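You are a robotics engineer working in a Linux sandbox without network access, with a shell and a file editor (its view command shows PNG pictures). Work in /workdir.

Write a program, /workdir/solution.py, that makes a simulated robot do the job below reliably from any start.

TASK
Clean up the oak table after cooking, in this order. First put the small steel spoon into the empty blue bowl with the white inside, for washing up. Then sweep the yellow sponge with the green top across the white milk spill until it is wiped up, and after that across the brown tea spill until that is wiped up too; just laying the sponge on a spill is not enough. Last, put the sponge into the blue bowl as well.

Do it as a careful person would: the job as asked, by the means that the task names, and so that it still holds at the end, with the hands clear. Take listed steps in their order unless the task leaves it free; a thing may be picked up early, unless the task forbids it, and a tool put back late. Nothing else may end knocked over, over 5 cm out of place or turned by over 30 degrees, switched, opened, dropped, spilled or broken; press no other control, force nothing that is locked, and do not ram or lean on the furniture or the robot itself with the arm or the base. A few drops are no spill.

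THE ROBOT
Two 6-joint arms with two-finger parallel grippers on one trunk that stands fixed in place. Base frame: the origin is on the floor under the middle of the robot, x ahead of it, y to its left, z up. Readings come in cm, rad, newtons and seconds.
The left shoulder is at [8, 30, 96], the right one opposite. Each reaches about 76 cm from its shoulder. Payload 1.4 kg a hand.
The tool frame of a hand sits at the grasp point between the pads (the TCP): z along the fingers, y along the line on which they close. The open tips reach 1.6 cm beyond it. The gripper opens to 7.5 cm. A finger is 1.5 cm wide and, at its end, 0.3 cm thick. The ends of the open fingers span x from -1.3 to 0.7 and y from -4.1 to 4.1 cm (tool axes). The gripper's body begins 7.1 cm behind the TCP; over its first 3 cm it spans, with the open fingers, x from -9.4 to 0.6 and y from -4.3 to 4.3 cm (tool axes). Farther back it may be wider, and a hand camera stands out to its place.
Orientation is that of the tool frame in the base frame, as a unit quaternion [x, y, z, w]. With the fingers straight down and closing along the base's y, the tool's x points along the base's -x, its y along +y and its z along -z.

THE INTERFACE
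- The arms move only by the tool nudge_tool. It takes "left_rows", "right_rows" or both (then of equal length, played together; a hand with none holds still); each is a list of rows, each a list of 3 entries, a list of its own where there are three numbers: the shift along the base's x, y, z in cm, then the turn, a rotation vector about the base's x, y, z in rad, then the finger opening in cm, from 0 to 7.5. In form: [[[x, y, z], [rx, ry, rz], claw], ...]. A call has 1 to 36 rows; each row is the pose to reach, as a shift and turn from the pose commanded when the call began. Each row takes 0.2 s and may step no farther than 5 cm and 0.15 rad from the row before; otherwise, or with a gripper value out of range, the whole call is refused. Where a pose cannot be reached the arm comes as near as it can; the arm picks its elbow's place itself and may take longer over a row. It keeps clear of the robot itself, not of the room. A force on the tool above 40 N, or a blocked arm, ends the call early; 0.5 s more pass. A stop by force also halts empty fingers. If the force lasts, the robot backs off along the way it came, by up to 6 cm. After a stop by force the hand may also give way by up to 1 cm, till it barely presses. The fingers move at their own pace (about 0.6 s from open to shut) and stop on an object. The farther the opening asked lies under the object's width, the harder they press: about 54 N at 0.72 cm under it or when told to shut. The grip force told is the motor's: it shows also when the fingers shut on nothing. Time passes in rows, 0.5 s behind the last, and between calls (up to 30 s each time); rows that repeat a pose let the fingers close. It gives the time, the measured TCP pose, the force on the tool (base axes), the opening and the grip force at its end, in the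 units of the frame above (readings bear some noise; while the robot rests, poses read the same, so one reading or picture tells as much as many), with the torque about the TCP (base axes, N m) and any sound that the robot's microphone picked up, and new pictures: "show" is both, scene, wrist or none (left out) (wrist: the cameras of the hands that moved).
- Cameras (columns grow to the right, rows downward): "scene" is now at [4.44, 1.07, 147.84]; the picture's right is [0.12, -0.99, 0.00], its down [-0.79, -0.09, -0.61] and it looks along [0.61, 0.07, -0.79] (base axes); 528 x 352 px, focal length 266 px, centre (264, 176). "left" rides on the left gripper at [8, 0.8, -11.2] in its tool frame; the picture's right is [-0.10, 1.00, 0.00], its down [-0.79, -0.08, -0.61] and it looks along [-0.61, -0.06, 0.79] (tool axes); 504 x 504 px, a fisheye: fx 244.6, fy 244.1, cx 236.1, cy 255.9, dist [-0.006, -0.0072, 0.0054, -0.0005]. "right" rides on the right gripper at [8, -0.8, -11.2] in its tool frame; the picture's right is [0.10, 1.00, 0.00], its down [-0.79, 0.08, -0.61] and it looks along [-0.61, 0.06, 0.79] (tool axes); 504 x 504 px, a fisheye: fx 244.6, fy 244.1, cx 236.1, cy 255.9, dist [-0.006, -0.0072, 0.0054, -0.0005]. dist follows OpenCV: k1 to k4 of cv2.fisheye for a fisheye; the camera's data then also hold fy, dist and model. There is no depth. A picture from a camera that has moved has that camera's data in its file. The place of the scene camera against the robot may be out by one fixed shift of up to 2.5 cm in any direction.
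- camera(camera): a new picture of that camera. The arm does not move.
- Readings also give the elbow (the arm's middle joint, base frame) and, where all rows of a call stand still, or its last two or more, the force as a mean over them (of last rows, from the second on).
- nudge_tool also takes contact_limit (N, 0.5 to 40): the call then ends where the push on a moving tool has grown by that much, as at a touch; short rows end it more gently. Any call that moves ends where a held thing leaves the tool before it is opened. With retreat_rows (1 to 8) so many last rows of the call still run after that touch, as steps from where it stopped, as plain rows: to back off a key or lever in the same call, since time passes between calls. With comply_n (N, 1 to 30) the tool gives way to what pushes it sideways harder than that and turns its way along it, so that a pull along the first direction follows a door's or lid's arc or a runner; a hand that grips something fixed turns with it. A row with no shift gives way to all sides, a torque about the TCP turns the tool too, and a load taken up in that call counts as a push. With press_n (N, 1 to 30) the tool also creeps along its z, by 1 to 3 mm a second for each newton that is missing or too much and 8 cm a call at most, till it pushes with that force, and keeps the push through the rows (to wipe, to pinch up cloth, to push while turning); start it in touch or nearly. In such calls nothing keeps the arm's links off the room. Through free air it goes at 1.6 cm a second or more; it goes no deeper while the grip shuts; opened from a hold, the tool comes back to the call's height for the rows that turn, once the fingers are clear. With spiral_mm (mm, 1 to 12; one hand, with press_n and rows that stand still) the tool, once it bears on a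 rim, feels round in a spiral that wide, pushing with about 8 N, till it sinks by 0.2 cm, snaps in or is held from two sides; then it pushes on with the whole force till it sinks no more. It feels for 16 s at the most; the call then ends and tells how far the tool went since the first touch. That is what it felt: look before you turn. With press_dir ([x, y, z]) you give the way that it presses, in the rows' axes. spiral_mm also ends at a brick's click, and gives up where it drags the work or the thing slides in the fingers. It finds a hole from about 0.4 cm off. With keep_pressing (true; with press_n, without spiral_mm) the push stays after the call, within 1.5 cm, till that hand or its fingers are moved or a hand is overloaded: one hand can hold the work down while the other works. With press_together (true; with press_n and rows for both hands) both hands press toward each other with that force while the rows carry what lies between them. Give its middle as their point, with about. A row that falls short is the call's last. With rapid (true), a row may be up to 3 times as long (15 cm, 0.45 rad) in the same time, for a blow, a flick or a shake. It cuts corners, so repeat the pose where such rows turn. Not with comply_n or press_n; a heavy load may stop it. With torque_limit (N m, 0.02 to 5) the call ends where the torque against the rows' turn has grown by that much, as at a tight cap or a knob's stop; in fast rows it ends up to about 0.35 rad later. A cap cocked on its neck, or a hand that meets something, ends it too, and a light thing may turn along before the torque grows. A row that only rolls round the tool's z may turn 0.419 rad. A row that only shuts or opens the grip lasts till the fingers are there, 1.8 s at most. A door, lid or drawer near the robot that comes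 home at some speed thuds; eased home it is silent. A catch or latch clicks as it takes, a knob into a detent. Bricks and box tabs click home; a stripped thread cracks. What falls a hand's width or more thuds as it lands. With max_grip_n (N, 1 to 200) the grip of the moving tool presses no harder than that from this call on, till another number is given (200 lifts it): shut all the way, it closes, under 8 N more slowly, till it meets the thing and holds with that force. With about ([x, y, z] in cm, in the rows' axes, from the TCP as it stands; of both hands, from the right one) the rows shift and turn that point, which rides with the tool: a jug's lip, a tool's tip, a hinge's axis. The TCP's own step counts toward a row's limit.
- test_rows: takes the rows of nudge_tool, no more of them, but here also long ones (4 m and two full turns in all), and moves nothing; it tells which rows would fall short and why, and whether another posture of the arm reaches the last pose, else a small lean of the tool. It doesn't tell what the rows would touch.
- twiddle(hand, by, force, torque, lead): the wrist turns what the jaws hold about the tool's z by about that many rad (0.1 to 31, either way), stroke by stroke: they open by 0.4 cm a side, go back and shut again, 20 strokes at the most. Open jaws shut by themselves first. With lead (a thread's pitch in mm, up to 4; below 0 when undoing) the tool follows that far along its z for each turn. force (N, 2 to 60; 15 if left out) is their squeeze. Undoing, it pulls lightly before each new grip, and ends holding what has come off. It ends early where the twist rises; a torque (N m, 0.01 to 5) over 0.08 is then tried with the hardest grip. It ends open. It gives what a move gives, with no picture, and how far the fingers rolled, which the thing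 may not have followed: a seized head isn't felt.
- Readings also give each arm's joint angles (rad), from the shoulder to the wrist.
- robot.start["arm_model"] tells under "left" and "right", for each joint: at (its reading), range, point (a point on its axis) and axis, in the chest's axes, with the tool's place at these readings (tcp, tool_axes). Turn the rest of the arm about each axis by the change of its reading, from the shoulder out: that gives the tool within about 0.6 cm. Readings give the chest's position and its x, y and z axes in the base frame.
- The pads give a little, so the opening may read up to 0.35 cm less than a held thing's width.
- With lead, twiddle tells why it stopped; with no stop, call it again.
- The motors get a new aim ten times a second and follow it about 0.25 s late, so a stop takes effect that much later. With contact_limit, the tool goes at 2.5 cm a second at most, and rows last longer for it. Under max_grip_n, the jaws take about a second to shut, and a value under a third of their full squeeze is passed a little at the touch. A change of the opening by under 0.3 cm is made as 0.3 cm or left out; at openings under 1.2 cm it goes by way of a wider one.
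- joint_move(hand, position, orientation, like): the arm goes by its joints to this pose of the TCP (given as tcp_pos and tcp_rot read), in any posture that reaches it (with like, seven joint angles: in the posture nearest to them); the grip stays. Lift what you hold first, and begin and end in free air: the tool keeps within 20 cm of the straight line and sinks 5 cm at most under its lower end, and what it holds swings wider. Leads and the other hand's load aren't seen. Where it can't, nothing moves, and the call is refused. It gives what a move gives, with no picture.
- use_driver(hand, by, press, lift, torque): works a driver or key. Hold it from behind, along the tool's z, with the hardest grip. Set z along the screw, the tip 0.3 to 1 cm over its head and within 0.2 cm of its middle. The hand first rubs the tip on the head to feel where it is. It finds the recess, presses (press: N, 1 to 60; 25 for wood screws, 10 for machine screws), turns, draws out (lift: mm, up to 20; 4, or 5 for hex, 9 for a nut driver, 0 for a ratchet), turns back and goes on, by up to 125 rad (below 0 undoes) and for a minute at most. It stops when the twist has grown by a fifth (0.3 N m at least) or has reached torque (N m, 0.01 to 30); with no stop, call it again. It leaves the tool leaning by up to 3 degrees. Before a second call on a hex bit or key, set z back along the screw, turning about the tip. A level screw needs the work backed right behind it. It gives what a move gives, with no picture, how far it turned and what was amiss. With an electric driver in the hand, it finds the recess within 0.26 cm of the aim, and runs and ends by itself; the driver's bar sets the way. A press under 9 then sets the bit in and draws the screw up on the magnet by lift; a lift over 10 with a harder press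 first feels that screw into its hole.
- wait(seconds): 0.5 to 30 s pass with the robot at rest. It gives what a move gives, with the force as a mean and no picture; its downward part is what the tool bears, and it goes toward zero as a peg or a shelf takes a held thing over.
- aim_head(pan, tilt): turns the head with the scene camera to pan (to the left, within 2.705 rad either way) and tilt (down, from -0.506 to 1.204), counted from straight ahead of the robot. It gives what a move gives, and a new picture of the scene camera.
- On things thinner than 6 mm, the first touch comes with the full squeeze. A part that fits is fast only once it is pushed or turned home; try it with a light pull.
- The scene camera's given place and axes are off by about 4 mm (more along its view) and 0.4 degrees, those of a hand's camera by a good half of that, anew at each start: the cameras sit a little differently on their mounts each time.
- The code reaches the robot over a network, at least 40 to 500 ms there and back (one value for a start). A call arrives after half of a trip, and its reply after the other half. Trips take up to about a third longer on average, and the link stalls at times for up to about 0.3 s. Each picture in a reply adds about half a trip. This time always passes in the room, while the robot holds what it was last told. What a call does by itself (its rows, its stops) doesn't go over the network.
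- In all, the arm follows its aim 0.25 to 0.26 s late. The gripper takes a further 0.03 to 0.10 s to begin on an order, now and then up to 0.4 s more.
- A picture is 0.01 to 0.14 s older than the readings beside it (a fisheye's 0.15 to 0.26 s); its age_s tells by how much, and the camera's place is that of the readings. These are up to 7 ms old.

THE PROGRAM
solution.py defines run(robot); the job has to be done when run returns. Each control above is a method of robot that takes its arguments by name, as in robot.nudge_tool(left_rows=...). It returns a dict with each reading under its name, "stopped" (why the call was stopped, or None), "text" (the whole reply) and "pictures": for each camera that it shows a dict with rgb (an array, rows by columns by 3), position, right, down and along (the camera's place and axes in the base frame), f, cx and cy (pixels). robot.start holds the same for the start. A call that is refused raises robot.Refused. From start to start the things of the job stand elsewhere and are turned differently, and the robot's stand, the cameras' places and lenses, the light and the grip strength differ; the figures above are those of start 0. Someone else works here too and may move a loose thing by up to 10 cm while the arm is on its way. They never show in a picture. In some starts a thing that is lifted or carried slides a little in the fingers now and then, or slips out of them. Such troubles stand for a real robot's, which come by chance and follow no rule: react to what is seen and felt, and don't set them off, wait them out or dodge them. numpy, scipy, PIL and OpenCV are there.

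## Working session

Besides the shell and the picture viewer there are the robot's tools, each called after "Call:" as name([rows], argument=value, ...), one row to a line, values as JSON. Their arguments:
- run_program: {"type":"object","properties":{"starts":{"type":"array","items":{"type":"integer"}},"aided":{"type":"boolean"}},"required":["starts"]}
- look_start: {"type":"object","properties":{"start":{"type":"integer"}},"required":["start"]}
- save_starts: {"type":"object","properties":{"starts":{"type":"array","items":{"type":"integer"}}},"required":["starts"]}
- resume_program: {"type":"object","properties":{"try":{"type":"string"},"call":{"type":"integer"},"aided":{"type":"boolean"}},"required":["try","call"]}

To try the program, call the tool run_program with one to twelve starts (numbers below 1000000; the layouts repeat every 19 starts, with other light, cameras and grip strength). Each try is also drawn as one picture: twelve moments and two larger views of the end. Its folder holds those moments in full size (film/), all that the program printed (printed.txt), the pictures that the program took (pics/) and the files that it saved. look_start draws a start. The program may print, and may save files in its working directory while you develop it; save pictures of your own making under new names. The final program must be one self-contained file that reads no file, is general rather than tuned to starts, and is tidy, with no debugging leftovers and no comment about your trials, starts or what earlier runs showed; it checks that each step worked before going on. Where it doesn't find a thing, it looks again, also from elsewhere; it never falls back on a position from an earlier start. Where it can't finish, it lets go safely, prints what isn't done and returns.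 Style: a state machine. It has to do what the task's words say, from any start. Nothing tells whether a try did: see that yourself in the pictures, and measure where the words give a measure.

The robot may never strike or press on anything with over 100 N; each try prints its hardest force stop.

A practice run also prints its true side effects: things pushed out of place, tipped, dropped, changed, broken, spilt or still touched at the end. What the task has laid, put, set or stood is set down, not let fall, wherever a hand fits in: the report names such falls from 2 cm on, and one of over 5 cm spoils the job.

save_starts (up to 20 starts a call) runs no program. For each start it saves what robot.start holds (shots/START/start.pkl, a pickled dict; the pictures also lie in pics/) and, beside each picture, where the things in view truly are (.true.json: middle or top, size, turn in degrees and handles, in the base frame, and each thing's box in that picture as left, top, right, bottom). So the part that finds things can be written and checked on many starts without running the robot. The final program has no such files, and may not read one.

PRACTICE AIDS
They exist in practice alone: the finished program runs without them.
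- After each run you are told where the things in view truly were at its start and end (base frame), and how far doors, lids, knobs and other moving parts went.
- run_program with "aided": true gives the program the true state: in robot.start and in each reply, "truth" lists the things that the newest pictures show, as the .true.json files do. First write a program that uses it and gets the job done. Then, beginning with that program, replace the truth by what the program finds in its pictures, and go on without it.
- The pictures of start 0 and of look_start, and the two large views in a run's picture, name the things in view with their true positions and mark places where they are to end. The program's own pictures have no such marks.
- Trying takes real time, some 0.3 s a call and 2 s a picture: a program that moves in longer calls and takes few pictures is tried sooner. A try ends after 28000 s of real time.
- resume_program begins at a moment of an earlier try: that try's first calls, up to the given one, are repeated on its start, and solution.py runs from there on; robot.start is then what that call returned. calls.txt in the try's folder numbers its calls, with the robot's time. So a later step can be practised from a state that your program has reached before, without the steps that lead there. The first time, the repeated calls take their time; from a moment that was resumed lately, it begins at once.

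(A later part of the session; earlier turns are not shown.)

```bash
cd /workdir/dev; cat p0_head.py p1_vision.py
```

```text
"""Clean up the table: spoon into the bowl, wipe up the milk, then the tea, sponge into the bowl.

A state machine. SURVEY looks at the table with both hands parked and picks the next open step;
the other states each do one move of that step, check it, and lead back to SURVEY.
Lengths are in cm and angles in rad, in the base frame. A hand pose is (x, y, z, heading, lean):
the fingers close level, across the heading, and lean from straight down toward the heading.
"""
from collections import Counter
from contextlib import suppress
from dataclasses import dataclass, replace
from enum import Enum, auto

import cv2
import numpy as np
from scipy.ndimage import gaussian_filter1d, map_coordinates
from scipy.optimize import least_squares
from scipy.spatial import ConvexHull, QhullError
from scipy.spatial.transform import Rotation

STEPS = {"spoon": "put the spoon into the bowl", "milk": "wipe up the milk",
         "tea": "wipe up the tea", "sponge": "put the sponge into the bowl"}
SPILLS = ("milk", "tea")
HEAD_POSES = ((0.0, 0.95), (0.0, 0.8), (0.35, 0.9), (-0.35, 0.9), (0.0, 1.15))

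TABLE = 85.0                            # nominal height of the top; touch and sight refine it
ZONE = ((20.0, 80.0), (-58.0, 50.0))    # x and y range that the hands can work in
BOWL_RADIUS, BOWL_HEIGHT = 7.4, 6.8
SPONGE_LENGTH, SPONGE_WIDTH, SPONGE_HEIGHT = 9.0, 6.0, 3.2
SPONGE_PAD = 0.7                        # thickness of the green top
SPOON_LENGTH = 14.0
HANDLE, SPOON_ENDS = 2.3, (-4.6, 5.0)   # places to grip the spoon, from its middle
OAK = (0.26, 0.33)                      # log of red over green, and of green over blue
OPEN = 7.5                              # widest opening of the fingers
TIPS = 1.6                              # height of the TCP when the finger tips touch the table
CRUISE, CARRY = 15.0, 2.5               # heights over the table: of an empty hand, of what is carried
MAX_LEAN = 0.79                         # beyond this the hand's camera comes too near the table
STROKE, LANES = 9, (-1.0, -3.4, 1.4)    # a wipe goes this far to each side of a spill, and so far ahead of it
CREEP = 2.2                             # how far the soft joints let a pressing hand slide ahead
WIPE_FORCE = 3
HOPELESS = -0.2                         # the ease below which a pose is not tried
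GENTLE_GRIP, SPONGE_GRIP, FULL_GRIP = 3, 8, 200
FINGER_BALLS = np.array([[-0.3, 0.1, 0.9, 0.7], [-1.2, 0.5, -2.5, 1.4], [-0.8, 1.3, -5.8, 1.4],
                         [-4.5, 1.3, -6.2, 1.4], [-8, 1.3, -7, 1.4]])
BODY_BALLS = np.array([[-1, 3, -8.5, 1.5], [-8, 3, -8.5, 1.5]])
CAMERA_BALLS = np.array([[4, 0, -11, 2], [8, 0, -11.2, 2.8]])
FINGER_EDGE = np.linspace([-0.9, 0, 1.1], [-2.7, 0, -1.2], 12)      # a pad's far edge, in the tool frame
MOUNT_ERRORS = np.linspace(-0.9, 0.9, 46)                           # how far sideways a hand's camera may be out
UP = np.array([0.0, 0.0, 1.0])
FAILED_FITS = (ValueError, IndexError, QhullError)      # what a fit raises when it has too little to go by


class Setback(Exception):
    """A move did not work out: make the hands safe and look again."""


class Stuck(Exception):
    """The job cannot be carried on."""


@dataclass
class Thing:
    """Where something lies: its middle on the table top, and the way its length (a spoon's handle) points."""
    at: np.ndarray
    yaw: float = 0.0
    on_side: bool = False
    in_bowl: bool = False


# ---------------------------------------------------------------- geometry

def wrap(angle):
    return (angle + np.pi) % (2 * np.pi) - np.pi


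def bearing(angle):
    """Level unit vectors at these angles from the base's x."""
    angle = np.asarray(angle, float)
    return np.stack([np.cos(angle), np.sin(angle), np.zeros_like(angle)], -1)


def azimuth(vector):
    return np.arctan2(vector[..., 1], vector[..., 0])


def apart(a, b):
    """Level distance."""
    return np.linalg.norm((a - b)[..., :2], axis=-1)


def on_table(x, y):
    return np.array([x, y, TABLE])


def ring(radius, count):
    return radius * bearing(np.arange(count) * 2 * np.pi / count)


def laid_out(points, at, yaw):
    """Points of a thing's own frame, for the thing at these places and yaws: shape (..., points, 3)."""
    along, across = bearing(yaw)[..., None, :], bearing(yaw + np.pi / 2)[..., None, :]
    return at[..., None, :] + points[:, :1] * along + points[:, 1:2] * across + points[:, 2:] * UP


def rounded_box(length, width, heights, corner):
    """Points whose hull is an upright box with rounded corners."""
    angles = (np.arange(4)[:, None] + np.linspace(0, 1, 5)).ravel() * np.pi / 2
    signs = np.repeat([[1, 1, 0], [-1, 1, 0], [-1, -1, 0], [1, -1, 0]], 5, axis=0)
    outline = signs * [length / 2 - corner, width / 2 - corner, 0] + corner * bearing(angles)
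    return np.vstack([outline + height * UP for height in heights])


def spoon_shapes():
    """Points whose hulls are the spoon's head, heaped with salt, and its handle."""
    oval = ring(1.0, 24)
    oval = np.sign(oval) * np.abs(oval) ** 0.75 * [2.25, 1.67, 0]
    layers = (0.37, 0.2), (1.0, 0.9), (0.3, 1.65)
    head = np.vstack([oval * share + [-4.75, 0, height] for share, height in layers])
    side = np.array([[-2.7, 0.32, 1.27], [2.4, 0.69, 0.8], [6.3, 0.79, 0.23], [7, 0.45, 0.23]])
    return head, np.vstack([side, side * [1, -1, 1]])


# ---------------------------------------------------------------- pictures

class View:
    """One picture with its camera. A hand camera's view also has the hand's place and axes."""

    def __init__(self, picture, tcp=None, tool=None):
        self.rgb = picture["rgb"].astype(np.float32)
        self.position = np.array(picture["position"], float)
        self.axes = np.array([picture["right"], picture["down"], picture["along"]], float)
        self.focal = np.array([picture["f"], picture.get("fy", picture["f"])])
        self.centre = np.array([picture["cx"], picture["cy"]]) - 0.5
        self.tcp, self.tool = tcp, tool
        self.angles = np.linspace(0, 1.35, 400)
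        if picture.get("model") == "fisheye":
            self.radii = self.angles * np.polyval([*picture["dist"][::-1], 1], self.angles ** 2)
        else:
            self.radii = np.tan(self.angles)
        rows, columns = np.indices(self.rgb.shape[:2])
        self.rays = self.rays_at(np.stack([columns, rows], -1))
        self.clear = np.ones(rows.shape, bool) if tcp is None else self.past_the_hand()
        self.balance()

    def balance(self):
        """Take out the colour cast, with the table's oak as the known colour."""
        colours, spots = Colours(self.rgb), self.hit(self.rays, TABLE)
        oak = self.clear & (colours.bright > 4) & (apart(spots, on_table(55, 0)) < 25)
        oak &= (np.abs(colours.red - OAK[0]) < 0.2) & (np.abs(colours.yellow - OAK[1]) < 0.2)
        if oak.sum() > 2000:
            cast = np.median(colours.red[oak]) - OAK[0], 0, OAK[1] - np.median(colours.yellow[oak])
            self.rgb *= np.exp(-np.array(cast, np.float32))

    def project(self, points):
        local = (points - self.position) @ self.axes.T
        off_axis = np.linalg.norm(local[..., :2], axis=-1) + 1e-9
        radius = np.interp(np.arctan2(off_axis, local[..., 2]), self.angles, self.radii)
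        return self.centre + self.focal * local[..., :2] * (radius / off_axis)[..., None]

    def rays_at(self, pixels):
        offset = (pixels - self.centre) / self.focal
        radius = np.linalg.norm(offset, axis=-1, keepdims=True) + 1e-9
        angle = np.interp(radius, self.radii, self.angles)
        return np.concatenate([offset / radius * np.sin(angle), np.cos(angle)], -1) @ self.axes

    def hit(self, rays, height):
        """Where rays meet the level plane at this height."""
        return self.position + rays * (height - self.position[2]) / np.minimum(rays[..., 2:], -0.02)

    def past_the_hand(self):
        """The pixels inside the lens's circle that the open fingers and the gripper leave free."""
        rays, eye = self.rays @ self.tool, (self.position - self.tcp) @ self.tool
        level = eye + rays * (1.8 - eye[2]) / np.maximum(rays[..., 2:], 0.02)
        between = (np.abs(level[..., 1]) < 3.2) & (level[..., 0] > -9)
        return ((level[..., 0] > 1.0) | between) & (self.rays @ self.axes[2] > np.cos(1.02))

    def finger_edges(self, opening):
        """How well the fingers' inner edges fit the picture, for each of the camera's mount errors."""
        sides = np.array([[-1], [1]])
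        edges = FINGER_EDGE + np.multiply.outer(sides * opening / 2 - MOUNT_ERRORS, [0, 1, 0])[..., None, :]
        columns, rows = np.moveaxis(self.project(self.tcp + edges @ self.tool.T), -1, 0)
        shades = map_coordinates(self.rgb.mean(-1), [rows, columns], order=1)
        return gaussian_filter1d((sides * np.gradient(shades, axis=1).mean(-1)).sum(0), 2)


class Colours:
    """Colour maps that shade changes little: log ratios of the channels."""

    def __init__(self, rgb):
        logs = np.log(np.maximum(rgb, 0) + 5)
        self.red = logs[..., 0] - logs[..., 1]
        self.yellow = logs[..., 1] - logs[..., 2]
        self.white = logs.min(-1)
        self.bright = logs.max(-1)
        self.tint = np.abs(self.red - 0.05) + np.abs(self.yellow - 0.1)


class TopView(Colours):
    """A picture redrawn from straight above, true to scale at one height."""

    def __init__(self, view, height, zone=ZONE, step=0.25):
        self.corner, self.step = np.array([zone[0][0], zone[1][0]]), step
        x, y = np.meshgrid(np.arange(*zone[0], step), np.arange(*zone[1], step), indexing="ij")
        self.points = np.stack([x, y, np.full_like(x, TABLE)], -1)
        u, v = np.moveaxis(view.project(self.points + (height - TABLE) * UP).astype(np.float32), -1, 0)
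        self.seen = cv2.remap(view.clear.astype(np.uint8), u, v, cv2.INTER_NEAREST) > 0
        rgb = cv2.remap(cv2.GaussianBlur(view.rgb, (0, 0), 0.7), u, v, cv2.INTER_LINEAR)
        rgb[~self.seen] = np.median(rgb[self.seen], axis=0) if self.seen.any() else 0
        super().__init__(rgb)

    def sample(self, values, points, order=0):
        """The map's values at these points; beyond its border, masks are false and the rest goes on unchanged."""
        cells = np.moveaxis((points[..., :2] - self.corner) / self.step, -1, 0)
        return map_coordinates(values, cells, order=order, mode="constant" if values.dtype == bool else "nearest")

    def smooth(self, values, sigma):
        return cv2.GaussianBlur(values.astype(np.float32), (0, 0), sigma / self.step)

    def wood(self):
        """Cells with the colour of the table top."""
        warm = self.seen & (self.tint > 0.3) & (self.red > 0.15)
        like = self.seen & (self.tint > 0.17)
        for values, spread in ((self.red, 0.22), (self.yellow, 0.3), (self.bright, 0.7)):
            like &= np.abs(values - np.median(values[warm] if warm.any() else values)) < spread
        return like


def around(at, half):
    return (at[0] - half, at[0] + half), (at[1] - half, at[1] + half)


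@dataclass
class Fit:
    """A thing fitted to a picture, with the hand's true tilt and rise against its readings."""
    thing: Thing
    tilt: float = 0.0
    rise: float = 0.0
    misfit: float = 0.0
    cost: float = 0.0


def fit_outlines(view, outlines, guess):
    """Fit a thing to outlines: pairs of (rays through the outline, points of each convex part within it)."""
    pivot = view.position if view.tcp is None else view.tcp
    loose = np.array([30, 30, 3] + ([0.005, 0.005, 1.0] if view.tcp is None else [0.06, 0.06, 0.6]))
    start = np.array([guess.at[0], guess.at[1], guess.yaw, 0, 0, 0])
    ahead = outlines[0][0].mean(0)
    frame = Rotation.align_vectors([UP], [ahead])[0]

    def flat(rays):
        rays = frame.apply(rays)
        return view.focal[0] * rays[:, :2] / np.maximum(rays[:, 2:], 1e-3)

    def gaps(p):
        turn = Rotation.from_rotvec([p[3], p[4], 0])
        eye = pivot + turn.apply(view.position - pivot) + p[5] * UP

        def outside(pixels, part):
            rays = turn.inv().apply(laid_out(part, on_table(p[0], p[1]), p[2]) - eye)
            sides = ConvexHull(flat(rays), qhull_options="QJ").equations
            return (pixels @ sides[:, :2].T + sides[:, 2]).max(1)

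        return np.concatenate([np.min([outside(pixels, part) for part in parts], 0) for pixels, parts in seen])

    def residuals(p, scale):
        gap = gaps(p)
        robust = np.sign(gap) * scale * np.sqrt(np.log1p((gap / scale) ** 2))
        return np.concatenate([robust * np.sqrt(20 / len(gap)), (p - start) / loose])

    seen = [(flat(rays), parts) for rays, parts in outlines]
    best = start
    for scale in (20.0, 2.0):
        best = least_squares(residuals, best, args=(scale,), x_scale=[1, 1, 0.1, 0.05, 0.05, 0.5],
                             method="lm", max_nfev=300).x
    return Fit(replace(guess, at=on_table(best[0], best[1]), yaw=best[2]), np.hypot(*best[3:5]), best[5],
               np.percentile(np.abs(gaps(best)), 70), (residuals(best, 2.0) ** 2).sum())


def outline_rays(view, mask, window):
    """Rays through the border of a mask's large parts, except where they run out of the window."""
    fine = cv2.resize(mask.astype(np.float32), None, fx=3, fy=3, interpolation=cv2.INTER_LINEAR)
    contours, _ = cv2.findContours((fine > 0.5).astype(np.uint8), cv2.RETR_EXTERNAL, cv2.CHAIN_APPROX_NONE)
    if not contours:
        return np.zeros((0, 3))
    longest = max(len(contour) for contour in contours)
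    pixels = (np.vstack([contour for contour in contours if len(contour) > 0.25 * longest])[:, 0] - 1) / 3
    free = cv2.erode(window.astype(np.uint8), np.ones((5, 5), np.uint8), borderValue=0)
    columns, rows = np.clip(pixels, 0, None).astype(int).T
    pixels = pixels[free[rows, columns] > 0]
    return view.rays_at(pixels[::max(1, len(pixels) // 120)])


def find_sponge(view, bowl=None):
    """The yellow and green blob of a sponge's size, fitted lying flat or on its side."""
    rgb = cv2.GaussianBlur(view.rgb, (0, 0), 0.7)
    colours = Colours(rgb)
    spots = view.hit(view.rays, TABLE + SPONGE_HEIGHT)
    area = ((spots - view.position) ** 2).sum(-1) / view.focal.prod()
    inside = view.clear & (colours.bright > 2.9)
    for axis, (low, high) in enumerate(ZONE):
        inside &= (spots[..., axis] > low - 10) & (spots[..., axis] < high)
    green = inside & (colours.red < -0.02) & (colours.yellow - colours.red > 0.16)
    both = green | inside & (colours.yellow - colours.red > 0.4)
    both = cv2.morphologyEx(both.astype(np.uint8), cv2.MORPH_OPEN, np.ones((3, 3), np.uint8))
    count, labels = cv2.connectedComponents(both)
    deep_green = green & (colours.red < -0.06) & (colours.yellow - colours.red > 0.25)
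    sizes, greens = (np.bincount(labels.ravel(), (area * mask).ravel(), count) for mask in (both, deep_green))
    greens[(sizes < 10) | (sizes > 130)] = 0
    if greens.max() < 0.6:
        return None
    whole = labels == greens.argmax()
    green &= whole
    if bowl is not None and apart(view.hit(view.rays[whole].mean(0), TABLE + BOWL_HEIGHT), bowl.at) < 5.5:
        return Fit(Thing(bowl.at, in_bowl=True))

    def guess(mask):
        (x, y), (a, b), angle = cv2.minAreaRect(spots[mask][:, :2].astype(np.float32))
        return Thing(on_table(x, y), np.radians(angle) + (np.pi / 2 if b > a else 0))

    outline = outline_rays(view, whole, view.clear)
    if len(outline) < 20:
        return None
    box = rounded_box(SPONGE_LENGTH, SPONGE_WIDTH, (0, SPONGE_HEIGHT), 0.6)
    flat = (outline, [box])
    fits = []
    green_faces_us = green.sum() > 0.3 * whole.sum()
    upended = green_faces_us and view.tcp is None and view.rays[green, 2].mean() < view.rays[whole, 2].mean() - 0.001
    if green_faces_us and not upended:
        pad = rounded_box(SPONGE_LENGTH, SPONGE_WIDTH, (SPONGE_HEIGHT - SPONGE_PAD, SPONGE_HEIGHT), 0.6)
        fits.append(fit_outlines(view, [flat, (outline_rays(view, green, view.clear), [pad])], guess(green)))
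    if not fits or fits[0].misfit > 2.0:
        upright = (outline, [box[:, [0, 2, 1]] + [0, -SPONGE_HEIGHT / 2, SPONGE_WIDTH / 2]])
        for turn in np.arange(4) * np.pi / 4:
            first = replace(guess(whole), yaw=guess(whole).yaw + turn)
            fits.append(fit_outlines(view, [upright], replace(first, on_side=True)))
            fits += [] if upended else [fit_outlines(view, [flat], first)]
    best = min(fits, key=lambda fit: fit.misfit)
    return best if best.misfit < 4.0 else None


def find_bowl(view, zone=ZONE, least=0.4):
    """The white disc of the rim's size with some blue at its border."""
    spokes = ring(1.0, 48)

    def best_disc(height):
        top = TopView(view, TABLE + height, zone)
        white = top.smooth(top.white - 2 * np.minimum(top.tint, 0.4), 0.25)
        centres = top.points[::2, ::2].reshape(-1, 1, 3)
        inner, rim, outer = (top.sample(white, centres + (BOWL_RADIUS + d) * spokes) for d in (-0.9, -0.2, 0.9))
        scores = np.clip(np.maximum(inner, rim) - outer, 0, 0.6).mean(1) / 0.6
        return scores.max(), centres[scores.argmax(), 0], height, top

    doubts = (0,) if view.tcp is None else (-1.2, 0, 1.2, 2.4)
    score, centre, height, top = max((best_disc(BOWL_HEIGHT + doubt) for doubt in doubts), key=lambda disc: disc[0])
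    if score < least:
        return None
    border = centre + np.vstack([ring(radius, 90) for radius in np.arange(6.5, 11, 0.25)])
    if view.tcp is None and (top.sample(top.red + top.yellow, border) < 0.12).sum() < 5:
        return None
    radii = np.arange(-1.4, 1.4, 0.05) + BOWL_RADIUS
    points = centre + height * UP + radii[:, None, None] * spokes
    pixels = view.project(points)[..., ::-1]
    whiteness = Colours(cv2.GaussianBlur(view.rgb, (0, 0), 0.8))
    profile = map_coordinates(np.exp(whiteness.white), np.moveaxis(pixels, -1, 0), order=1, mode="nearest")
    steps = profile[:-4] - profile[4:]
    edge = points[steps.argmax(0) + 2, np.arange(len(spokes))]
    beyond = profile[np.minimum(steps.argmax(0) + 8, len(radii) - 1), np.arange(len(spokes))]
    rays = (edge - view.position)[profile.max(0) > 1.4 * beyond]
    if len(rays) < 16:
        return None
    rays /= np.linalg.norm(rays, axis=1, keepdims=True)
    DBG('bowl score', score, height)
    return fit_outlines(view, [(rays, [ring(BOWL_RADIUS, 72) + BOWL_HEIGHT * UP])], Thing(centre))


def off_bowl(view, rays, bowl):
    """How far rays pass outside the bowl, taken as half a ball; below 0 they meet it."""
    rays, middle = rays / np.linalg.norm(rays, axis=-1, keepdims=True), bowl.at + BOWL_HEIGHT * UP
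    to_rim = (middle[2] - view.position[2]) / np.minimum(rays[..., 2], -0.02)
    nearest = view.position + rays * np.maximum(rays @ (middle - view.position), to_rim)[..., None]
    return np.linalg.norm(nearest - middle, axis=-1) - BOWL_RADIUS


def shows_bowl(view, bowl):
    """Whether a view from very near has no wood where the bowl should be, and no blue or white just beyond it."""
    colours, outside = Colours(cv2.GaussianBlur(view.rgb, (0, 0), 1.0)), off_bowl(view, view.rays, bowl)
    inside, beyond = outside < -1.2, view.clear & (outside > 1.5) & (outside < 5)
    wood = (colours.red > 0.18) & (np.abs(colours.yellow - colours.red - 0.07) < 0.2) & (colours.bright > 3.3)
    white = (colours.tint < 0.15) & (colours.bright > np.percentile(colours.bright[inside], 80) - 0.3)
    blue = colours.red + colours.yellow < -0.5
    DBG('bowl check', (wood & inside).sum() / inside.sum(), ((blue | white) & beyond).sum() / inside.sum())
    return (wood & inside).sum() + ((blue | white) & beyond).sum() < 0.15 * inside.sum()


def find_spoon(view, zone=ZONE, bowl=None, least=0.51):
    """The grey streak with a wide head that has wood on both sides."""
    top = TopView(view, TABLE + 0.7, zone, 0.2)
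    tint, wood = top.smooth(np.minimum(top.tint, 0.6), 0.15), top.smooth(top.wood(), 0.3) > 0.4
    tint[top.smooth(top.white, 0.3) < np.median(top.white) - 0.5] = 0.6
    if bowl is not None:
        tint[off_bowl(view, top.points - view.position, bowl) < 0.5] = 0.6
    stations = np.linspace(0.5 - SPOON_LENGTH / 2, SPOON_LENGTH / 2 - 0.5, 14)
    head = (stations > -6.2) & (stations < -3)
    body, flank = np.where(head, 0.9, 0.1), np.where(stations < -2, 2.7, 1.5)
    probes = np.stack([np.stack([stations, side, 0 * side], -1)
                       for side in (-flank, -body, 0 * body, body, flank)]).reshape(-1, 3)

    def best_of(centres, yaws, order):
        scores = []
        for yaw in yaws:
            points = laid_out(probes, centres, yaw).reshape(len(centres), 5, -1, 3)
            values = top.sample(tint, points, order)
            contrast = np.minimum(values[:, 0], values[:, 4]) - values[:, 1:4].mean(1)
            free = top.sample(wood, points[:, ::4]).mean(2).min(1)
            scores.append(np.tanh(contrast / 0.25).mean(1) * np.minimum(free / 0.6, 1) ** 2)
        turn, place = np.unravel_index(np.argmax(scores), np.shape(scores))
        return Thing(centres[place], yaws[turn]), scores[turn][place]

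    greyer = top.smooth(tint, 1.2) - tint > 0.04
    centres = top.points[::2, ::2][greyer[::2, ::2]]
    if not len(centres):
        return None
    spoon, _ = best_of(centres, np.radians(np.arange(0, 360, 5)), 0)
    nudges = np.stack(np.meshgrid(np.arange(-12, 13) * 0.1, np.arange(-5, 6) * 0.1, [0.0]), -1).reshape(-1, 3)
    spoon, score = best_of(laid_out(nudges, spoon.at, spoon.yaw), spoon.yaw + np.radians(np.arange(-5, 6)), 1)
    DBG('spoon score', score)
    if score < least:
        return None
    if view.tcp is None:
        return Fit(spoon)
    return outline_spoon(view, spoon) or (Fit(spoon) if score > 0.7 else None)


def outline_spoon(view, line):
    """Fit the spoon to the grey along this line of a close view; ever purer grey, where the wood has a sheen."""
    spots = view.hit(view.rays, TABLE + 0.7) - line.at
    along, across = (np.abs(spots @ bearing(line.yaw + turn)) for turn in (0, np.pi / 2))
    near = view.clear & (along < 16) & (across < 2.6)
    tint = Colours(cv2.GaussianBlur(view.rgb, (0, 0), 0.8)).tint
    tint /= np.percentile(tint[near], 75)
    wood = cv2.erode((near & (tint > 0.7)).astype(np.uint8), np.ones((3, 3), np.uint8)) > 0
    if wood.sum() < 100:
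        return None
    brinks = ConvexHull(spots[wood][:, :2], qhull_options="QJ").equations
    near[near] = (spots[near][:, :2] @ brinks[:, :2].T + brinks[:, 2]).max(1) < 0
    guesses = [Thing(line.at + shift * bearing(line.yaw), line.yaw + turn)
               for turn in (0, np.pi) for shift in (0, -3, 3)]
    fits = []
    for limit in (0.55, 0.42, 0.3):
        grey = cv2.morphologyEx((near & (tint < limit)).astype(np.uint8), cv2.MORPH_CLOSE, np.ones((5, 5), np.uint8))
        count, labels = cv2.connectedComponents(grey)
        on_axis = np.bincount(labels[(labels > 0) & (along < 6) & (across < 0.5)], minlength=count)
        outline = outline_rays(view, on_axis[labels] > 15, near)
        if len(outline) >= 20:
            fits += [fit_outlines(view, [(outline, spoon_shapes())], guess) for guess in guesses]
        if any(fit.misfit < 1.3 for fit in fits):
            break
    return min((fit for fit in fits if fit.misfit < 5), key=lambda fit: fit.cost, default=None)


def bowl_shades(view, bowl):
    """The pattern of light and dark inside the bowl's rim."""
    top = TopView(view, TABLE + BOWL_HEIGHT, around(bowl.at, 10))
    inside = np.vstack([ring(radius, int(10 * radius)) for radius in np.arange(0.5, BOWL_RADIUS - 1, 0.5)])
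    shades = top.sample(top.smooth(top.white, 0.2), bowl.at + inside, order=1)
    return shades - np.median(shades)


def find_front_edge(top):
    """The table's near edge, x = a + b y: the longest line with the bright top beyond it."""
    y = np.arange(-40.0, 40.0)
    lines = np.stack(np.meshgrid(np.arange(ZONE[0][0] + 1, 55, 0.25), np.arange(-0.3, 0.3, 0.01)), -1).reshape(-1, 2)
    points = np.stack(np.broadcast_arrays(lines[:, :1] + lines[:, 1:] * y, y), -1)
    step = top.sample(top.bright, points + [0.6, 0]) - top.sample(top.bright, points - [0.6, 0])
    return lines[np.clip(step, 0, 0.7).mean(1).argmax()]


@dataclass
class Spill:
    """A puddle: the middle of what is left of it, the table cells that it covered, and its contrast at first."""
    name: str
    at: np.ndarray
    cells: np.ndarray
    depth: float = 1.0
    left: tuple = ()            # what remained after each wipe

    @property
    def gone(self):
        """Whether nothing is left, or only a faint mark that another wipe did not change."""
        before, now = (1.0, 1.0, *self.left)[-2:]
        return now < 0.3 or before - 0.1 < now < 0.55

    def contrast(self, top):
        """How much each of its cells differs from the wood around, toward the liquid's colour."""
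        tone = top.smooth(-top.red if self.name == "milk" else top.yellow, 0.3)
        return top.sample(tone, self.cells) - np.median(top.sample(tone, self.cells.mean(0) + ring(5.0, 36)))

    def check(self, top):
        """Note how strongly its worst patch still shows after a wipe, and where."""
        shares = self.contrast(top) / self.depth
        self.left += (shares.max(),)
        self.at = self.cells[shares >= min(shares.max(), 0.3)].mean(0)


def find_spill(top, name, taken):
    """The patch with the tone of milk or tea that has plain wood all around it, away from taken places."""
    border, disc = ring(4.8, 24), np.vstack([ring(0.7, 4), ring(1.4, 8), ring(2.0, 12)])

    def against_wood(centres, offsets):
        return [top.sample(tone, centres + offsets) - np.median(top.sample(tone, centres + border), -1, keepdims=True)
                for tone in (top.red, top.yellow, top.bright)]

    def likeness(centres, offsets):
        """How much points look like the liquid, and how much like a glint that hides its colour."""
        redder, yellower, brighter = against_wood(centres, offsets)
        if name == "milk":
            return np.clip(np.minimum(-(redder + yellower) / 0.2 - 1, brighter / 0.1 + 1.5), 0, 1), 0 * brighter
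        misses = (redder - 0.07) / 0.055, (yellower - 0.19) / 0.095, (brighter + 0.24) / 0.12
        brown = np.clip((top.sample(top.red, centres + offsets) - OAK[0]) / 0.08, 0, 1)
        glint = np.clip(np.minimum(brighter, -redder - yellower) / 0.15, 0, 1)
        return brown * np.exp(-sum(miss ** 2 for miss in misses)), glint

    centres = top.points[::2, ::2].reshape(-1, 1, 3)
    usable = top.sample(top.wood(), centres + border).mean(1) > 0.6
    for place, radius in taken:
        usable &= apart(centres[:, 0], place) > radius
    centres = centres[usable]
    if not len(centres):
        return None
    redder, yellower, brighter = against_wood(centres, border)
    plain = (np.abs(redder) + np.abs(yellower) < 0.15) & (np.abs(brighter) < 0.2)
    liquid, glint = likeness(centres, disc)
    scores = liquid.mean(1) / np.maximum(1 - glint.mean(1), 0.5) * plain.mean(1) ** 2
    centre = centres[scores.argmax(), 0]
    DBG(name + ' score', scores.max(), np.where(apart(centres[:, 0], centre) > 5, scores, 0).max())
    if scores.max() < (0.6 if name == "milk" else 0.26):
        return None
    offsets = top.points[apart(top.points, centre) < 4.2] - centre
    cells = centre + offsets[np.maximum(*likeness(centre, offsets)) > 0.3]
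    spill = Spill(name, cells.mean(0), cells)
    return replace(spill, depth=np.percentile(spill.contrast(top), 90))
```

```bash
cd /workdir/dev; cat p2_arm.py p3_plan.py
```

```text
# ---------------------------------------------------------------- arms

def hand_poses(at, heading, lean):
    at, heading, lean = np.broadcast_arrays(at, np.asarray(heading)[..., None], np.asarray(lean)[..., None])
    return np.concatenate([at, heading[..., :1], lean[..., :1]], -1)


def raised(poses, height):
    return poses + np.multiply.outer(height, [0, 0, 1, 0, 0])


def tool_axes(poses):
    """The tool's axes, as columns."""
    ahead, across = bearing(poses[..., 3]), bearing(poses[..., 3] + np.pi / 2)
    cos, sin = np.cos(poses[..., 4:]), np.sin(poses[..., 4:])
    return np.stack([-cos * ahead - sin * UP, across, sin * ahead - cos * UP], -1)


def hand_balls(opening):
    """Balls (x, y, z, radius) in the tool frame that stand for the fingers, the gripper and its camera."""
    half = np.vstack([FINGER_BALLS + [0, opening / 2, 0, 0], BODY_BALLS])
    return np.vstack([half, half * [1, -1, 1, 1], CAMERA_BALLS])


def gaps_to(obstacle, poses, balls):
    """How far each ball is beside and above an obstacle: an upright cylinder (middle, radius, height)."""
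    middle, radius, height = obstacle
    centres = poses[..., None, :3] + balls[:, :3] @ np.swapaxes(tool_axes(poses), -1, -2)
    return apart(centres, middle) - radius - balls[:, 3], centres[..., 2] - TABLE - height - balls[:, 3]


def room(poses, obstacles, balls):
    """The narrowest gap between the balls and the obstacles, at each pose."""
    gaps = [np.maximum(*gaps_to(obstacle, poses, balls)).min(-1) for obstacle in obstacles]
    return np.min([np.full(poses.shape[:-1], np.inf), *gaps], axis=0)


class Link:
    """The robot, with its latest readings."""

    def __init__(self, robot):
        self.robot, self.readings = robot, dict(robot.start)

    def call(self, control, **arguments):
        try:
            reply = getattr(self.robot, control)(**arguments)
        except self.robot.Refused as refusal:
            raise Setback(f"{control} was refused: {refusal}") from refusal
        self.readings.update(reply)
        return reply


class Arm:
    """One arm: what it can reach, and its moves. All moves aim from the measured pose, since the joints are soft."""

    UPPER, FORE, WRIST, TCP = 26.4, 25.2, 7.37, np.array([4.3, 0, 16.7])

    def __init__(self, link, side):
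        self.link, self.side = link, side
        sign = 1 if side == "left" else -1
        self.base = np.array([6.0, 30.0 * sign, 96.0])
        self.rest = np.array([28.0, 45.0 * sign, TABLE + 18, 0.5 * sign, 0.3])
        self.opening = OPEN
        self.hold = None
        self.climb = 0.0            # the sum of all rises that were asked for
        self.sag = 0.0              # how much lower the hand is than it reads, by sight and touch
        self.edge_votes = -10 * MOUNT_ERRORS ** 2

    def reading(self, name):
        return np.array(self.link.readings[f"{self.side}_{name}"], float)

    @property
    def axes(self):
        return Rotation.from_quat(self.reading("tcp_rot")).as_matrix()

    @property
    def pose(self):
        heading = azimuth(self.axes[:, 1]) - np.pi / 2
        fingers = self.axes[:, 2]
        lean = np.arctan2(fingers @ bearing(heading), -fingers[2])
        return hand_poses(self.reading("tcp_pos") - self.sag * UP, heading, lean)

    def slack(self, poses):
        """How far poses are from the arm's limits: below 0 out of reach, from 1 on comfortable."""
        axes = tool_axes(poses)
        wrist = poses[..., :3] + self.sag * UP - axes @ self.TCP - self.base
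        out = bearing(azimuth(wrist))
        drop = np.arctan2(axes[..., 2, 2], (axes[..., 2] * out).sum(-1))
        far, high = apart(wrist, 0) - 2 - self.WRIST * np.cos(drop), wrist[..., 2] - self.WRIST * np.sin(drop)
        span = np.hypot(far, high)
        bend = np.arccos(np.clip((span ** 2 - self.UPPER ** 2 - self.FORE ** 2) / (2 * self.UPPER * self.FORE), -1, 1))
        fore = np.arctan2(high, far) - np.arctan2(self.UPPER * np.sin(bend), self.FORE + self.UPPER * np.cos(bend))
        hinge = np.cos(drop)[..., None] * UP - np.sin(drop)[..., None] * out
        roll = np.arctan2((hinge * axes[..., 1]).sum(-1), -(hinge * axes[..., 0]).sum(-1))
        return np.min([(self.UPPER + self.FORE - 1.4 - span) / 3.5, (span - 15) / 4,
                       (1.5 - np.abs(fore - drop - 0.24)) / 0.3, (2.0 - np.abs(roll)) / 0.3], axis=0)

    def ease(self, poses, obstacles, balls):
        """The slack, or the room to the obstacles where that is tighter; 1 at most."""
        roomy = np.interp(room(poses, obstacles, balls), [-10, 0, 1.2, 2.8], [-4, HOPELESS, 0.1, 1])
        return np.minimum(self.slack(poses), roomy)

    def within_reach(self, poses):
        """The poses, drawn toward the shoulder as far as is needed."""
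        inward = hand_poses(bearing(azimuth(self.base - poses[..., :3])), 0.0, 0.0)
        drawn = poses + np.multiply.outer(np.arange(0, 20, 0.25), inward)
        first = (self.slack(drawn) >= 0).argmax(0)
        return poses + 0.25 * first[..., None] * inward

    def unwound(self, poses):
        """The poses with their headings counted from the arm's own line, so that no turn goes round the back."""
        out = azimuth(poses[..., :3] - self.base)
        return hand_poses(poses[..., :3], out + wrap(poses[..., 3] - out), poses[..., 4])

    def route(self, goal, obstacles, height):
        """Poses up, round the shoulder at this height or as much higher as the obstacles ask, and down."""
        def polar(pose):
            offset = pose[:3] - self.base
            return np.array([apart(offset, 0), azimuth(offset), wrap(pose[3] - azimuth(offset)), pose[4]])

        start = self.pose
        radius, angle, turn, lean = np.linspace(polar(start), polar(goal), 80).T
        level = self.base * [1, 1, 0] + radius[:, None] * bearing(angle) + height * UP
        path = hand_poses(level, angle + turn, lean)
        balls = hand_balls(self.opening) if self.hold is None else self.hold.balls()
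        for _ in range(2):
            path = self.within_reach(path)
            lift = np.zeros(len(path))
            for obstacle in obstacles:
                beside, above = gaps_to(obstacle, path, balls)
                lift = np.maximum(lift, np.where(beside < 4, 3.0 - above, 0).max(-1))
            path = raised(path, (lift - 1.5 * apart(path[:, None], path)).max(1))
        path[:, 2] = np.maximum(path[:, 2], np.maximum(start[2] - apart(path, start), goal[2] - apart(path, goal)))
        path = self.unwound(np.vstack([start, path, goal]))
        return self.within_reach(np.vstack([np.linspace(*path[:2], 10), path[2:-2], np.linspace(*path[-2:], 10)]))

    def top_pace(self, poses):
        """The longest row that is safe here: with the arm stretched, the joints' friction reads as a great force."""
        return 0.6 + 3 * np.maximum(self.slack(poses), 0)

    def play(self, rows, **options):
        """Run rows, and make sure that nothing stopped them and that what was held still is."""
        reply = self.link.call("nudge_tool", **{f"{self.side}_rows": rows}, **options)
        self.climb += rows[-1][0][2]
        if self.hold is not None and not self.hold.is_firm():
            name, self.hold = self.hold.name, None
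            raise Setback(f"the {name} slipped out of the {self.side} hand")
        if reply["stopped"]:
            raise Setback(f"the {self.side} hand was stopped: {reply['stopped']}")

    def follow(self, path, step, rest=1):
        """Go along poses at this many cm a row."""
        path = self.unwound(np.vstack([self.pose, path]))
        steps, pace = np.diff(path, axis=0), np.minimum(step, self.top_pace(path[1:]))
        rows = np.maximum(np.linalg.norm(steps[:, :3], axis=1) / pace, np.linalg.norm(steps[:, 3:], axis=1) / 0.1)
        rows = np.concatenate([[0], np.cumsum(rows + 1e-6)])
        marks = np.r_[np.linspace(0, rows[-1], int(rows[-1]) + 2)[1:], [rows[-1]] * rest]
        poses = np.stack([np.interp(marks, rows, column) for column in path.T], -1)
        for part in np.array_split(poses, 1 + len(poses) // 34):
            shifts = part[:, :3] - self.pose[:3]
            turns = Rotation.from_matrix(tool_axes(part) @ self.axes.T).as_rotvec()
            lead = [[(shifts[0] / 2).tolist(), (turns[0] / 2).tolist(), self.opening]]
            lead *= bool(np.linalg.norm(shifts[0]) > 4.5 or np.linalg.norm(turns[0]) > 0.14)
            self.play(lead + [[shift.tolist(), turn.tolist(), self.opening] for shift, turn in zip(shifts, turns)])

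    def travel(self, goal, obstacles=(), height=TABLE + CRUISE):
        """Go to a pose: low and slowly with a load, above all that stands on the table without."""
        if self.hold is None:
            self.follow(self.route(goal, obstacles, height), 3.5)
        else:
            self.follow(self.route(goal, obstacles, TABLE + self.hold.height + CARRY), 2.5)
        self.settle(goal, 1.2)

    def settle(self, goal, tolerance, weights=(1, 1, 1), tries=3):
        """Aim again until the error, weighted along the heading, across it and upward, is small."""
        goal = self.within_reach(goal)
        for _ in range(tries):
            error = Rotation.from_rotvec(-goal[3] * UP).apply(self.pose[:3] - goal[:3])
            if np.linalg.norm(error * weights) < tolerance:
                return
            self.follow(goal, 2.0)

    def descend(self, goal, tolerance):
        """Go down in short steps, keeping to the line above the goal; tells whether the way was free."""
        height, lag = self.pose[2] - goal[2], self.pose[2] - self.climb
        for above in np.linspace(height, 0, 2 + int(max(height, 0) / 2))[1:]:
            self.follow(self.within_reach(raised(goal, above)), 1.0, rest=0)
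            self.settle(raised(goal, above), tolerance, (0.4, 1, 0), tries=2)
            if self.pose[2] - self.climb > lag + 2.5:
                return False
        return True

    def lift(self, height):
        """Rise, straight up where the arm reaches; the command's first centimetre only unloads the joints."""
        goal = self.pose[2] + height
        for extra in (0.7, 0.2, 0.2, 0.2):
            left = goal - self.pose[2]
            if left < min(0.8, height / 3):
                return
            top = self.within_reach(raised(self.pose, left + extra))
            shift = top[:3] - self.pose[:3]
            rows = min(36, 2 + int(np.linalg.norm(shift) / min(1.8, self.top_pace(top))))
            self.play([[part.tolist(), [0, 0, 0], self.opening] for part in np.linspace(0, shift, rows + 1)[1:]])

    def step_aside(self, obstacles):
        """Draw what is held out from under a rim, so that it can rise."""
        shifts = np.vstack([np.zeros(3), *(ring(far, 12) for far in np.arange(1.0, 6.0))])
        poses = self.pose + hand_poses(shifts, 0.0, 0.0)
        gaps = np.minimum(room(poses, obstacles, self.hold.balls()), 2.0)
        best = (gaps - 0.2 * apart(shifts, 0) + np.minimum(self.slack(poses), 0)).argmax()
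        if best > 0:
            self.follow(self.within_reach(poses[best]), 1.0)

    def stay(self, rows):
        return [[[0, 0, 0], [0, 0, 0], self.opening]] * rows

    def touch_down(self, force):
        self.play(self.stay(8), press_n=force, press_dir=[0, 0, -1])

    def learn_sag(self, more):
        self.sag = float(np.clip(self.sag + more, -1.2, 2.8))

    def set_fingers(self, opening, force=FULL_GRIP):
        self.opening = opening
        rows = self.stay(5 if force == FULL_GRIP else 12)
        self.link.call("nudge_tool", **{f"{self.side}_rows": rows}, max_grip_n=force)

    def keep_off_brink(self, outward):
        """Roll and shift the hand a little, so that the finger on this side cannot hook under the table's edge."""
        ahead, across = bearing(self.pose[3]), bearing(self.pose[3] + np.pi / 2)
        side = np.clip(1.5 * outward @ across, -1, 1)
        self.play([[(-0.7 * side * share * across).tolist(), (0.15 * side * share * ahead).tolist(), self.opening]
                   for share in (0.5, 1, 1)])

    def look(self):
        """A view from the hand, with the camera's place set right by where it sees the fingers."""
        picture = self.link.call("camera", camera=self.side)["pictures"][self.side]
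        picture = {**picture, "position": np.array(picture["position"]) - self.sag * UP}
        view = View(picture, self.pose[:3], self.axes)
        if self.hold is None:
            self.edge_votes += view.finger_edges(self.reading("opening"))
        view.position += MOUNT_ERRORS[self.edge_votes.argmax()] * self.axes[:, 1]
        return view


@dataclass
class Hold:
    """A way to hold the spoon or the sponge: from above and behind, across its width."""
    name: str
    arm: Arm
    turn: float         # from the thing's yaw to the hand's heading
    lean: float
    on_side: bool = False
    along: float = 0.0  # how far from its middle, toward its yaw, it is gripped
    skew: float = 0.0   # how far the closing fingers turn it

    @property
    def ahead(self):
        """How far the thing's middle lies ahead of the TCP."""
        return -self.along * np.cos(self.turn) + (3.2 * self.lean ** 2 if self.name == "sponge" else 0)

    @property
    def height(self):
        """How far its underside lies below the TCP."""
        return TIPS if self.name == "spoon" else TIPS + 0.6

    @property
    def width(self):
        """The opening while it is held."""
        if self.name == "spoon":
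            return 3.2 if self.along < 0 else 1.2
        return 2.4 if self.on_side else 4.5

    @property
    def spread(self):
        """The opening that takes it in and lets it go."""
        return self.width + 3.3 if self.name == "spoon" else OPEN

    @property
    def strain(self):
        """How much less sure it is than a straight hold at the usual place."""
        return self.skew ** 2 + 0.3 * (self.along not in (0.0, HANDLE)) + 3 * max(0.0, self.lean - MAX_LEAN)

    def is_firm(self):
        return self.arm.reading("opening") > (0.05 if self.name == "spoon" else 0.25 * self.width)

    def poses(self, at, yaw, dip=0.0):
        """Hand poses that have the middle of its underside at these places, its yaw end dipped by this angle."""
        heading, dip = np.asarray(yaw + self.turn), dip * np.cos(self.turn)
        forward, up = bearing(heading), UP
        forward, up = np.cos(dip) * forward - np.sin(dip) * up, np.sin(dip) * forward + np.cos(dip) * up
        return hand_poses(at - self.ahead * forward + self.height * up, heading, self.lean - dip)

    def grasp(self, at, yaw):
        """Hand poses that take hold of it where it lies."""
        return self.poses(at, yaw) + [0, 0, 0, self.skew, 0]

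    def balls(self):
        """The hand's balls, with those of the held thing."""
        half = SPOON_LENGTH / 2 - 1 if self.name == "spoon" else SPONGE_LENGTH / 2 - 1
        sides = (0.0,) if self.name == "spoon" else (-2.0, 2.0)
        points = np.array([[x, y, 1.0] for x in np.linspace(-half, half, 5) for y in sides])
        pose = self.poses(np.zeros(3), 0.0)
        load = (points - pose[:3]) @ tool_axes(pose)
        return np.vstack([hand_balls(self.width + 1), np.c_[load, np.full(len(load), 1.2)]])


# ---------------------------------------------------------------- what is known, and plans

class Table:
    """What is known of the table. The scene camera's sights are corrected by how the hand cameras' differ."""

    def __init__(self):
        self.sighted = {}           # things by name, as the last survey saw them
        self.close = {}             # things that a hand camera has seen since
        self.spills = {}
        self.offsets = []
        self.top = self.edge = None
        self.empty_bowl = None      # its shades, before anything was lifted

    @property
    def drift(self):
        return np.median(self.offsets, axis=0) if self.offsets else np.zeros(3)

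    def place(self, name):
        if name in self.close:
            return self.close[name]
        return replace(self.sighted[name], at=self.sighted[name].at + self.drift)

    def calibrate(self, name):
        offset = self.close[name].at - self.sighted[name].at
        if apart(offset, self.drift) < 5:
            self.offsets.append(offset)

    def lies_out(self, name):
        return name in self.sighted and not self.sighted[name].in_bowl

    def obstacles(self, *left_out):
        """Upright cylinders (middle, radius, height) for the things that a hand must not meet."""
        found = []
        if "bowl" in self.sighted and "bowl" not in left_out:
            bowl = self.place("bowl").at
            found.append((bowl, BOWL_RADIUS, BOWL_HEIGHT))
            if "spoon" in self.sighted and not self.lies_out("spoon"):
                found.append((bowl + BOWL_RADIUS * bearing(self.sighted["spoon"].yaw), 2.0, BOWL_HEIGHT + 2))
        if self.lies_out("sponge") and "sponge" not in left_out:
            sponge = self.place("sponge")
            height = SPONGE_WIDTH if sponge.on_side else SPONGE_HEIGHT
            found += [(sponge.at + end * bearing(sponge.yaw), 3.4, height) for end in (-2, 2)]
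        return found

    def inside_edge(self, points):
        """How far points, as the scene camera has them, lie in from the table's front edge."""
        return points[..., 0] - self.edge[0] - self.edge[1] * points[..., 1]

    def free_spots(self, name):
        """Places between the hands for the thing: on bare wood, well in from the edge, hiding no spill."""
        radius = (SPOON_LENGTH if name == "spoon" else SPONGE_LENGTH) / 2 + 2
        bare = self.top.wood() | (apart(self.top.points, self.sighted[name].at) < radius)
        spots = self.top.points[::8, ::8].reshape(-1, 3)
        probes = np.vstack([ring(radius * share, 16) for share in (0.3, 0.65, 1.0)])
        free = self.top.sample(bare, spots[:, None] + probes).mean(1) > 0.9
        free &= self.inside_edge(spots) > radius + 1
        free &= (np.abs(spots[:, 1]) < 27) & (spots[:, 0] < 60)
        for spill in self.spills.values():
            free &= spill.gone | (apart(spots, spill.cells.mean(0) - [3, 0, 0]) > radius + 6)
        return spots[free] + self.drift


@dataclass
class Plan:
    """The hand poses that do a step with some hold, and how easy they are to reach."""
    ease: float
    poses: np.ndarray


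class Planner:
    """Chooses hands, holds and poses. Ease is 1 for what is comfortable, and below 0 for what falls short."""

    YAWS = np.radians(np.arange(0, 360, 10))
    LEANS = np.linspace(0, MAX_LEAN, 10)

    def __init__(self, arms, table):
        self.arms, self.table = arms, table
        self.failed = []            # holds that did not work out on the present step

    def holds(self, name, leans=LEANS):
        """Each hand from either end, at each lean."""
        along = HANDLE if name == "spoon" else 0.0
        return [Hold(name, arm, turn, lean, self.table.place(name).on_side, along)
                for arm in self.arms for turn in (0.0, np.pi) for lean in leans]

    def awkward_holds(self, name):
        """Holds that are good only to fetch a thing that lies badly: askew, or at one end."""
        skews = (0.0, -0.3, 0.3, -0.55, 0.55) if name == "spoon" else (0.0, -0.15, 0.15)
        holds = self.holds(name)
        for hold in self.holds(name, (0.0, 0.3, 0.55, MAX_LEAN, MAX_LEAN + 0.06)):
            holds += [replace(hold, along=end) for end in (SPOON_ENDS if name == "spoon" else [-np.cos(hold.turn)])]
        return [replace(hold, skew=skew) for hold in holds for skew in skews]

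    def grasp_ease(self, hold, at, yaw):
        poses = hold.grasp(at, yaw)
        ease = hold.arm.ease(poses, self.table.obstacles(hold.name), hand_balls(hold.spread))
        return np.minimum(ease, hold.arm.slack(raised(poses, 4)) + 0.2)

    def use(self, hold, step):
        return self.wipe(hold, step) if step in SPILLS else self.stow(hold)

    def stow(self, hold):
        """The pose to let go at. The spoon goes in head down, its handle over the rim; the sponge along it."""
        arm, bowl, plans = hold.arm, self.table.place("bowl").at, []
        if hold.name == "spoon":
            steep, shallow = (2.2 - 0.4 * np.cos(hold.turn), 5.6, 0.26, 0.0), (1.6, 6.0, 0.15, 0.6)
            ways = [(hold.poses(bowl + out * bearing(self.YAWS) + height * UP, self.YAWS, -slope), cost)
                    for out, height, slope, cost in (steep, shallow)]
        else:
            askew = 0.4 * np.sin(self.YAWS - self.table.sighted["spoon"].yaw) ** 2
            level, tilted = (3.9, 0.0, 0.0), (4.7, 0.3, 0.8)
            ways = [(hold.poses(bowl + height * UP, self.YAWS, -slope * np.cos(hold.turn)), cost + askew * (1 - cost))
                    for height, slope, cost in (level, tilted)]
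        arrived = arm.hold is not None and apart(arm.pose[:3], bowl) < BOWL_RADIUS
        facing, weight = (arm.pose[3], 0.3) if arrived else (azimuth(bowl - arm.base), 0.05)
        for poses, cost in ways:
            ease = np.min([arm.ease(poses, self.table.obstacles(hold.name), CAMERA_BALLS),
                           arm.slack(raised(poses, 3)) + 0.3, (poses[:, 4] + 0.2) / 0.15], axis=0) * (1 - cost)
            best = (ease - weight * np.abs(wrap(poses[:, 3] - facing))).argmax()
            plans.append(Plan(ease[best], poses[best]))
        return max(plans, key=lambda plan: plan.ease)

    def wipe(self, hold, name):
        """The two ends of a sideways stroke across the spill, as long as there is room for."""
        arm, table = hold.arm, self.table
        obstacles = table.obstacles("sponge")
        if name == "milk" and "tea" in table.spills:
            obstacles.append((table.spills["tea"].at + table.drift, 5.0, 1.0))
        marks = np.arange(-STROKE, STROKE + 1)
        spots = table.spills[name].at + table.drift + marks[:, None, None] * bearing(self.YAWS + np.pi / 2)
        poses = hold.poses(spots, self.YAWS)
        lanes = np.array([hold.poses(spots + ahead * bearing(self.YAWS), self.YAWS)
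                          for ahead in (min(LANES), max(LANES) + CREEP)])
        roomy = np.minimum(room(lanes, obstacles, hold.balls()).min(0) / 2.5, 1)
        slack = arm.slack(poses) + 0.2
        usable = (roomy > 0.4) & (slack > 0) | (np.abs(marks) <= 2)[:, None]
        before, after = (np.cumprod(half, 0).sum(0) - 1 for half in (usable[STROKE::-1], usable[STROKE:]))
        ease = np.minimum(roomy + 0.3, slack)[STROKE - 2:STROKE + 3].min(0).clip(None, 1)
        ease *= np.sqrt(np.minimum(before, 7) * np.minimum(after, 7)) / 7
        best = (ease + 0.01 * (before + after) + 0.02 * slack[STROKE].clip(None, 3)).argmax()
        return Plan(ease[best], poses[[STROKE - before[best], STROKE + after[best]], best])

    def merit(self, hold, grasp, use):
        failures = sum(other.arm is hold.arm and other.turn == hold.turn and abs(other.lean - hold.lean) < 0.15
                       for other in self.failed)
        return np.minimum(grasp, use) + 0.25 * (grasp + use) - 0.15 * abs(hold.lean - 0.4) - 0.15 * failures ** 2

    def choose(self, name, step):
        """The best hold on the thing, and whether it serves the step or only to lay the thing better."""
        thing = self.table.place(name)
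        rated = [(hold, self.grasp_ease(hold, thing.at, thing.yaw), self.use(hold, step).ease)
                 for hold in self.holds(name)]
        best_use = max(use for _, _, use in rated)
        if best_use < HOPELESS:
            raise Stuck(f"there is no way to {STEPS[step]} within the arms' reach")
        enough = min(0.45 * best_use, best_use - 0.1)
        serving = [(hold, grasp, use) for hold, grasp, use in rated if grasp > 0.1 and use >= enough]
        if serving:
            return max(serving, key=lambda option: self.merit(*option))[0], True
        if max(grasp for _, grasp, _ in rated) < 0.1:
            rated = [(hold, self.grasp_ease(hold, thing.at, thing.yaw), 0.0) for hold in self.awkward_holds(name)]
        fetching = [(hold, grasp, 0.4) for hold, grasp, _ in rated if grasp >= HOPELESS]
        if not fetching:
            raise Stuck(f"neither hand can get at the {name}")
        return max(fetching, key=lambda option: self.merit(*option) - option[0].strain)[0], False

    def rest(self, hold, step):
        """Where to lay the held thing down so that it can be taken up well for this step."""
        spots, yaws = self.table.free_spots(hold.name)[:, None], self.YAWS[::2]
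        if not len(spots):
            raise Setback(f"there is no free place for the {hold.name}")
        later = np.full((len(spots), len(yaws)), -1.0)
        for other in self.holds(hold.name):
            use = self.use(other, step).ease
            if use >= HOPELESS:
                later = np.maximum(later, self.merit(other, self.grasp_ease(other, spots, yaws), use))
        poses, now = hold.poses(spots, yaws), self.grasp_ease(replace(hold, skew=0.0), spots, yaws)
        start = hold.arm.pose
        scores = later + 0.6 * now - 10 * (now < 0.2) - 0.01 * apart(poses, start)
        scores -= 0.05 * np.abs(wrap(poses[..., 3] - start[3]))
        return poses[np.unravel_index(scores.argmax(), scores.shape)]
```

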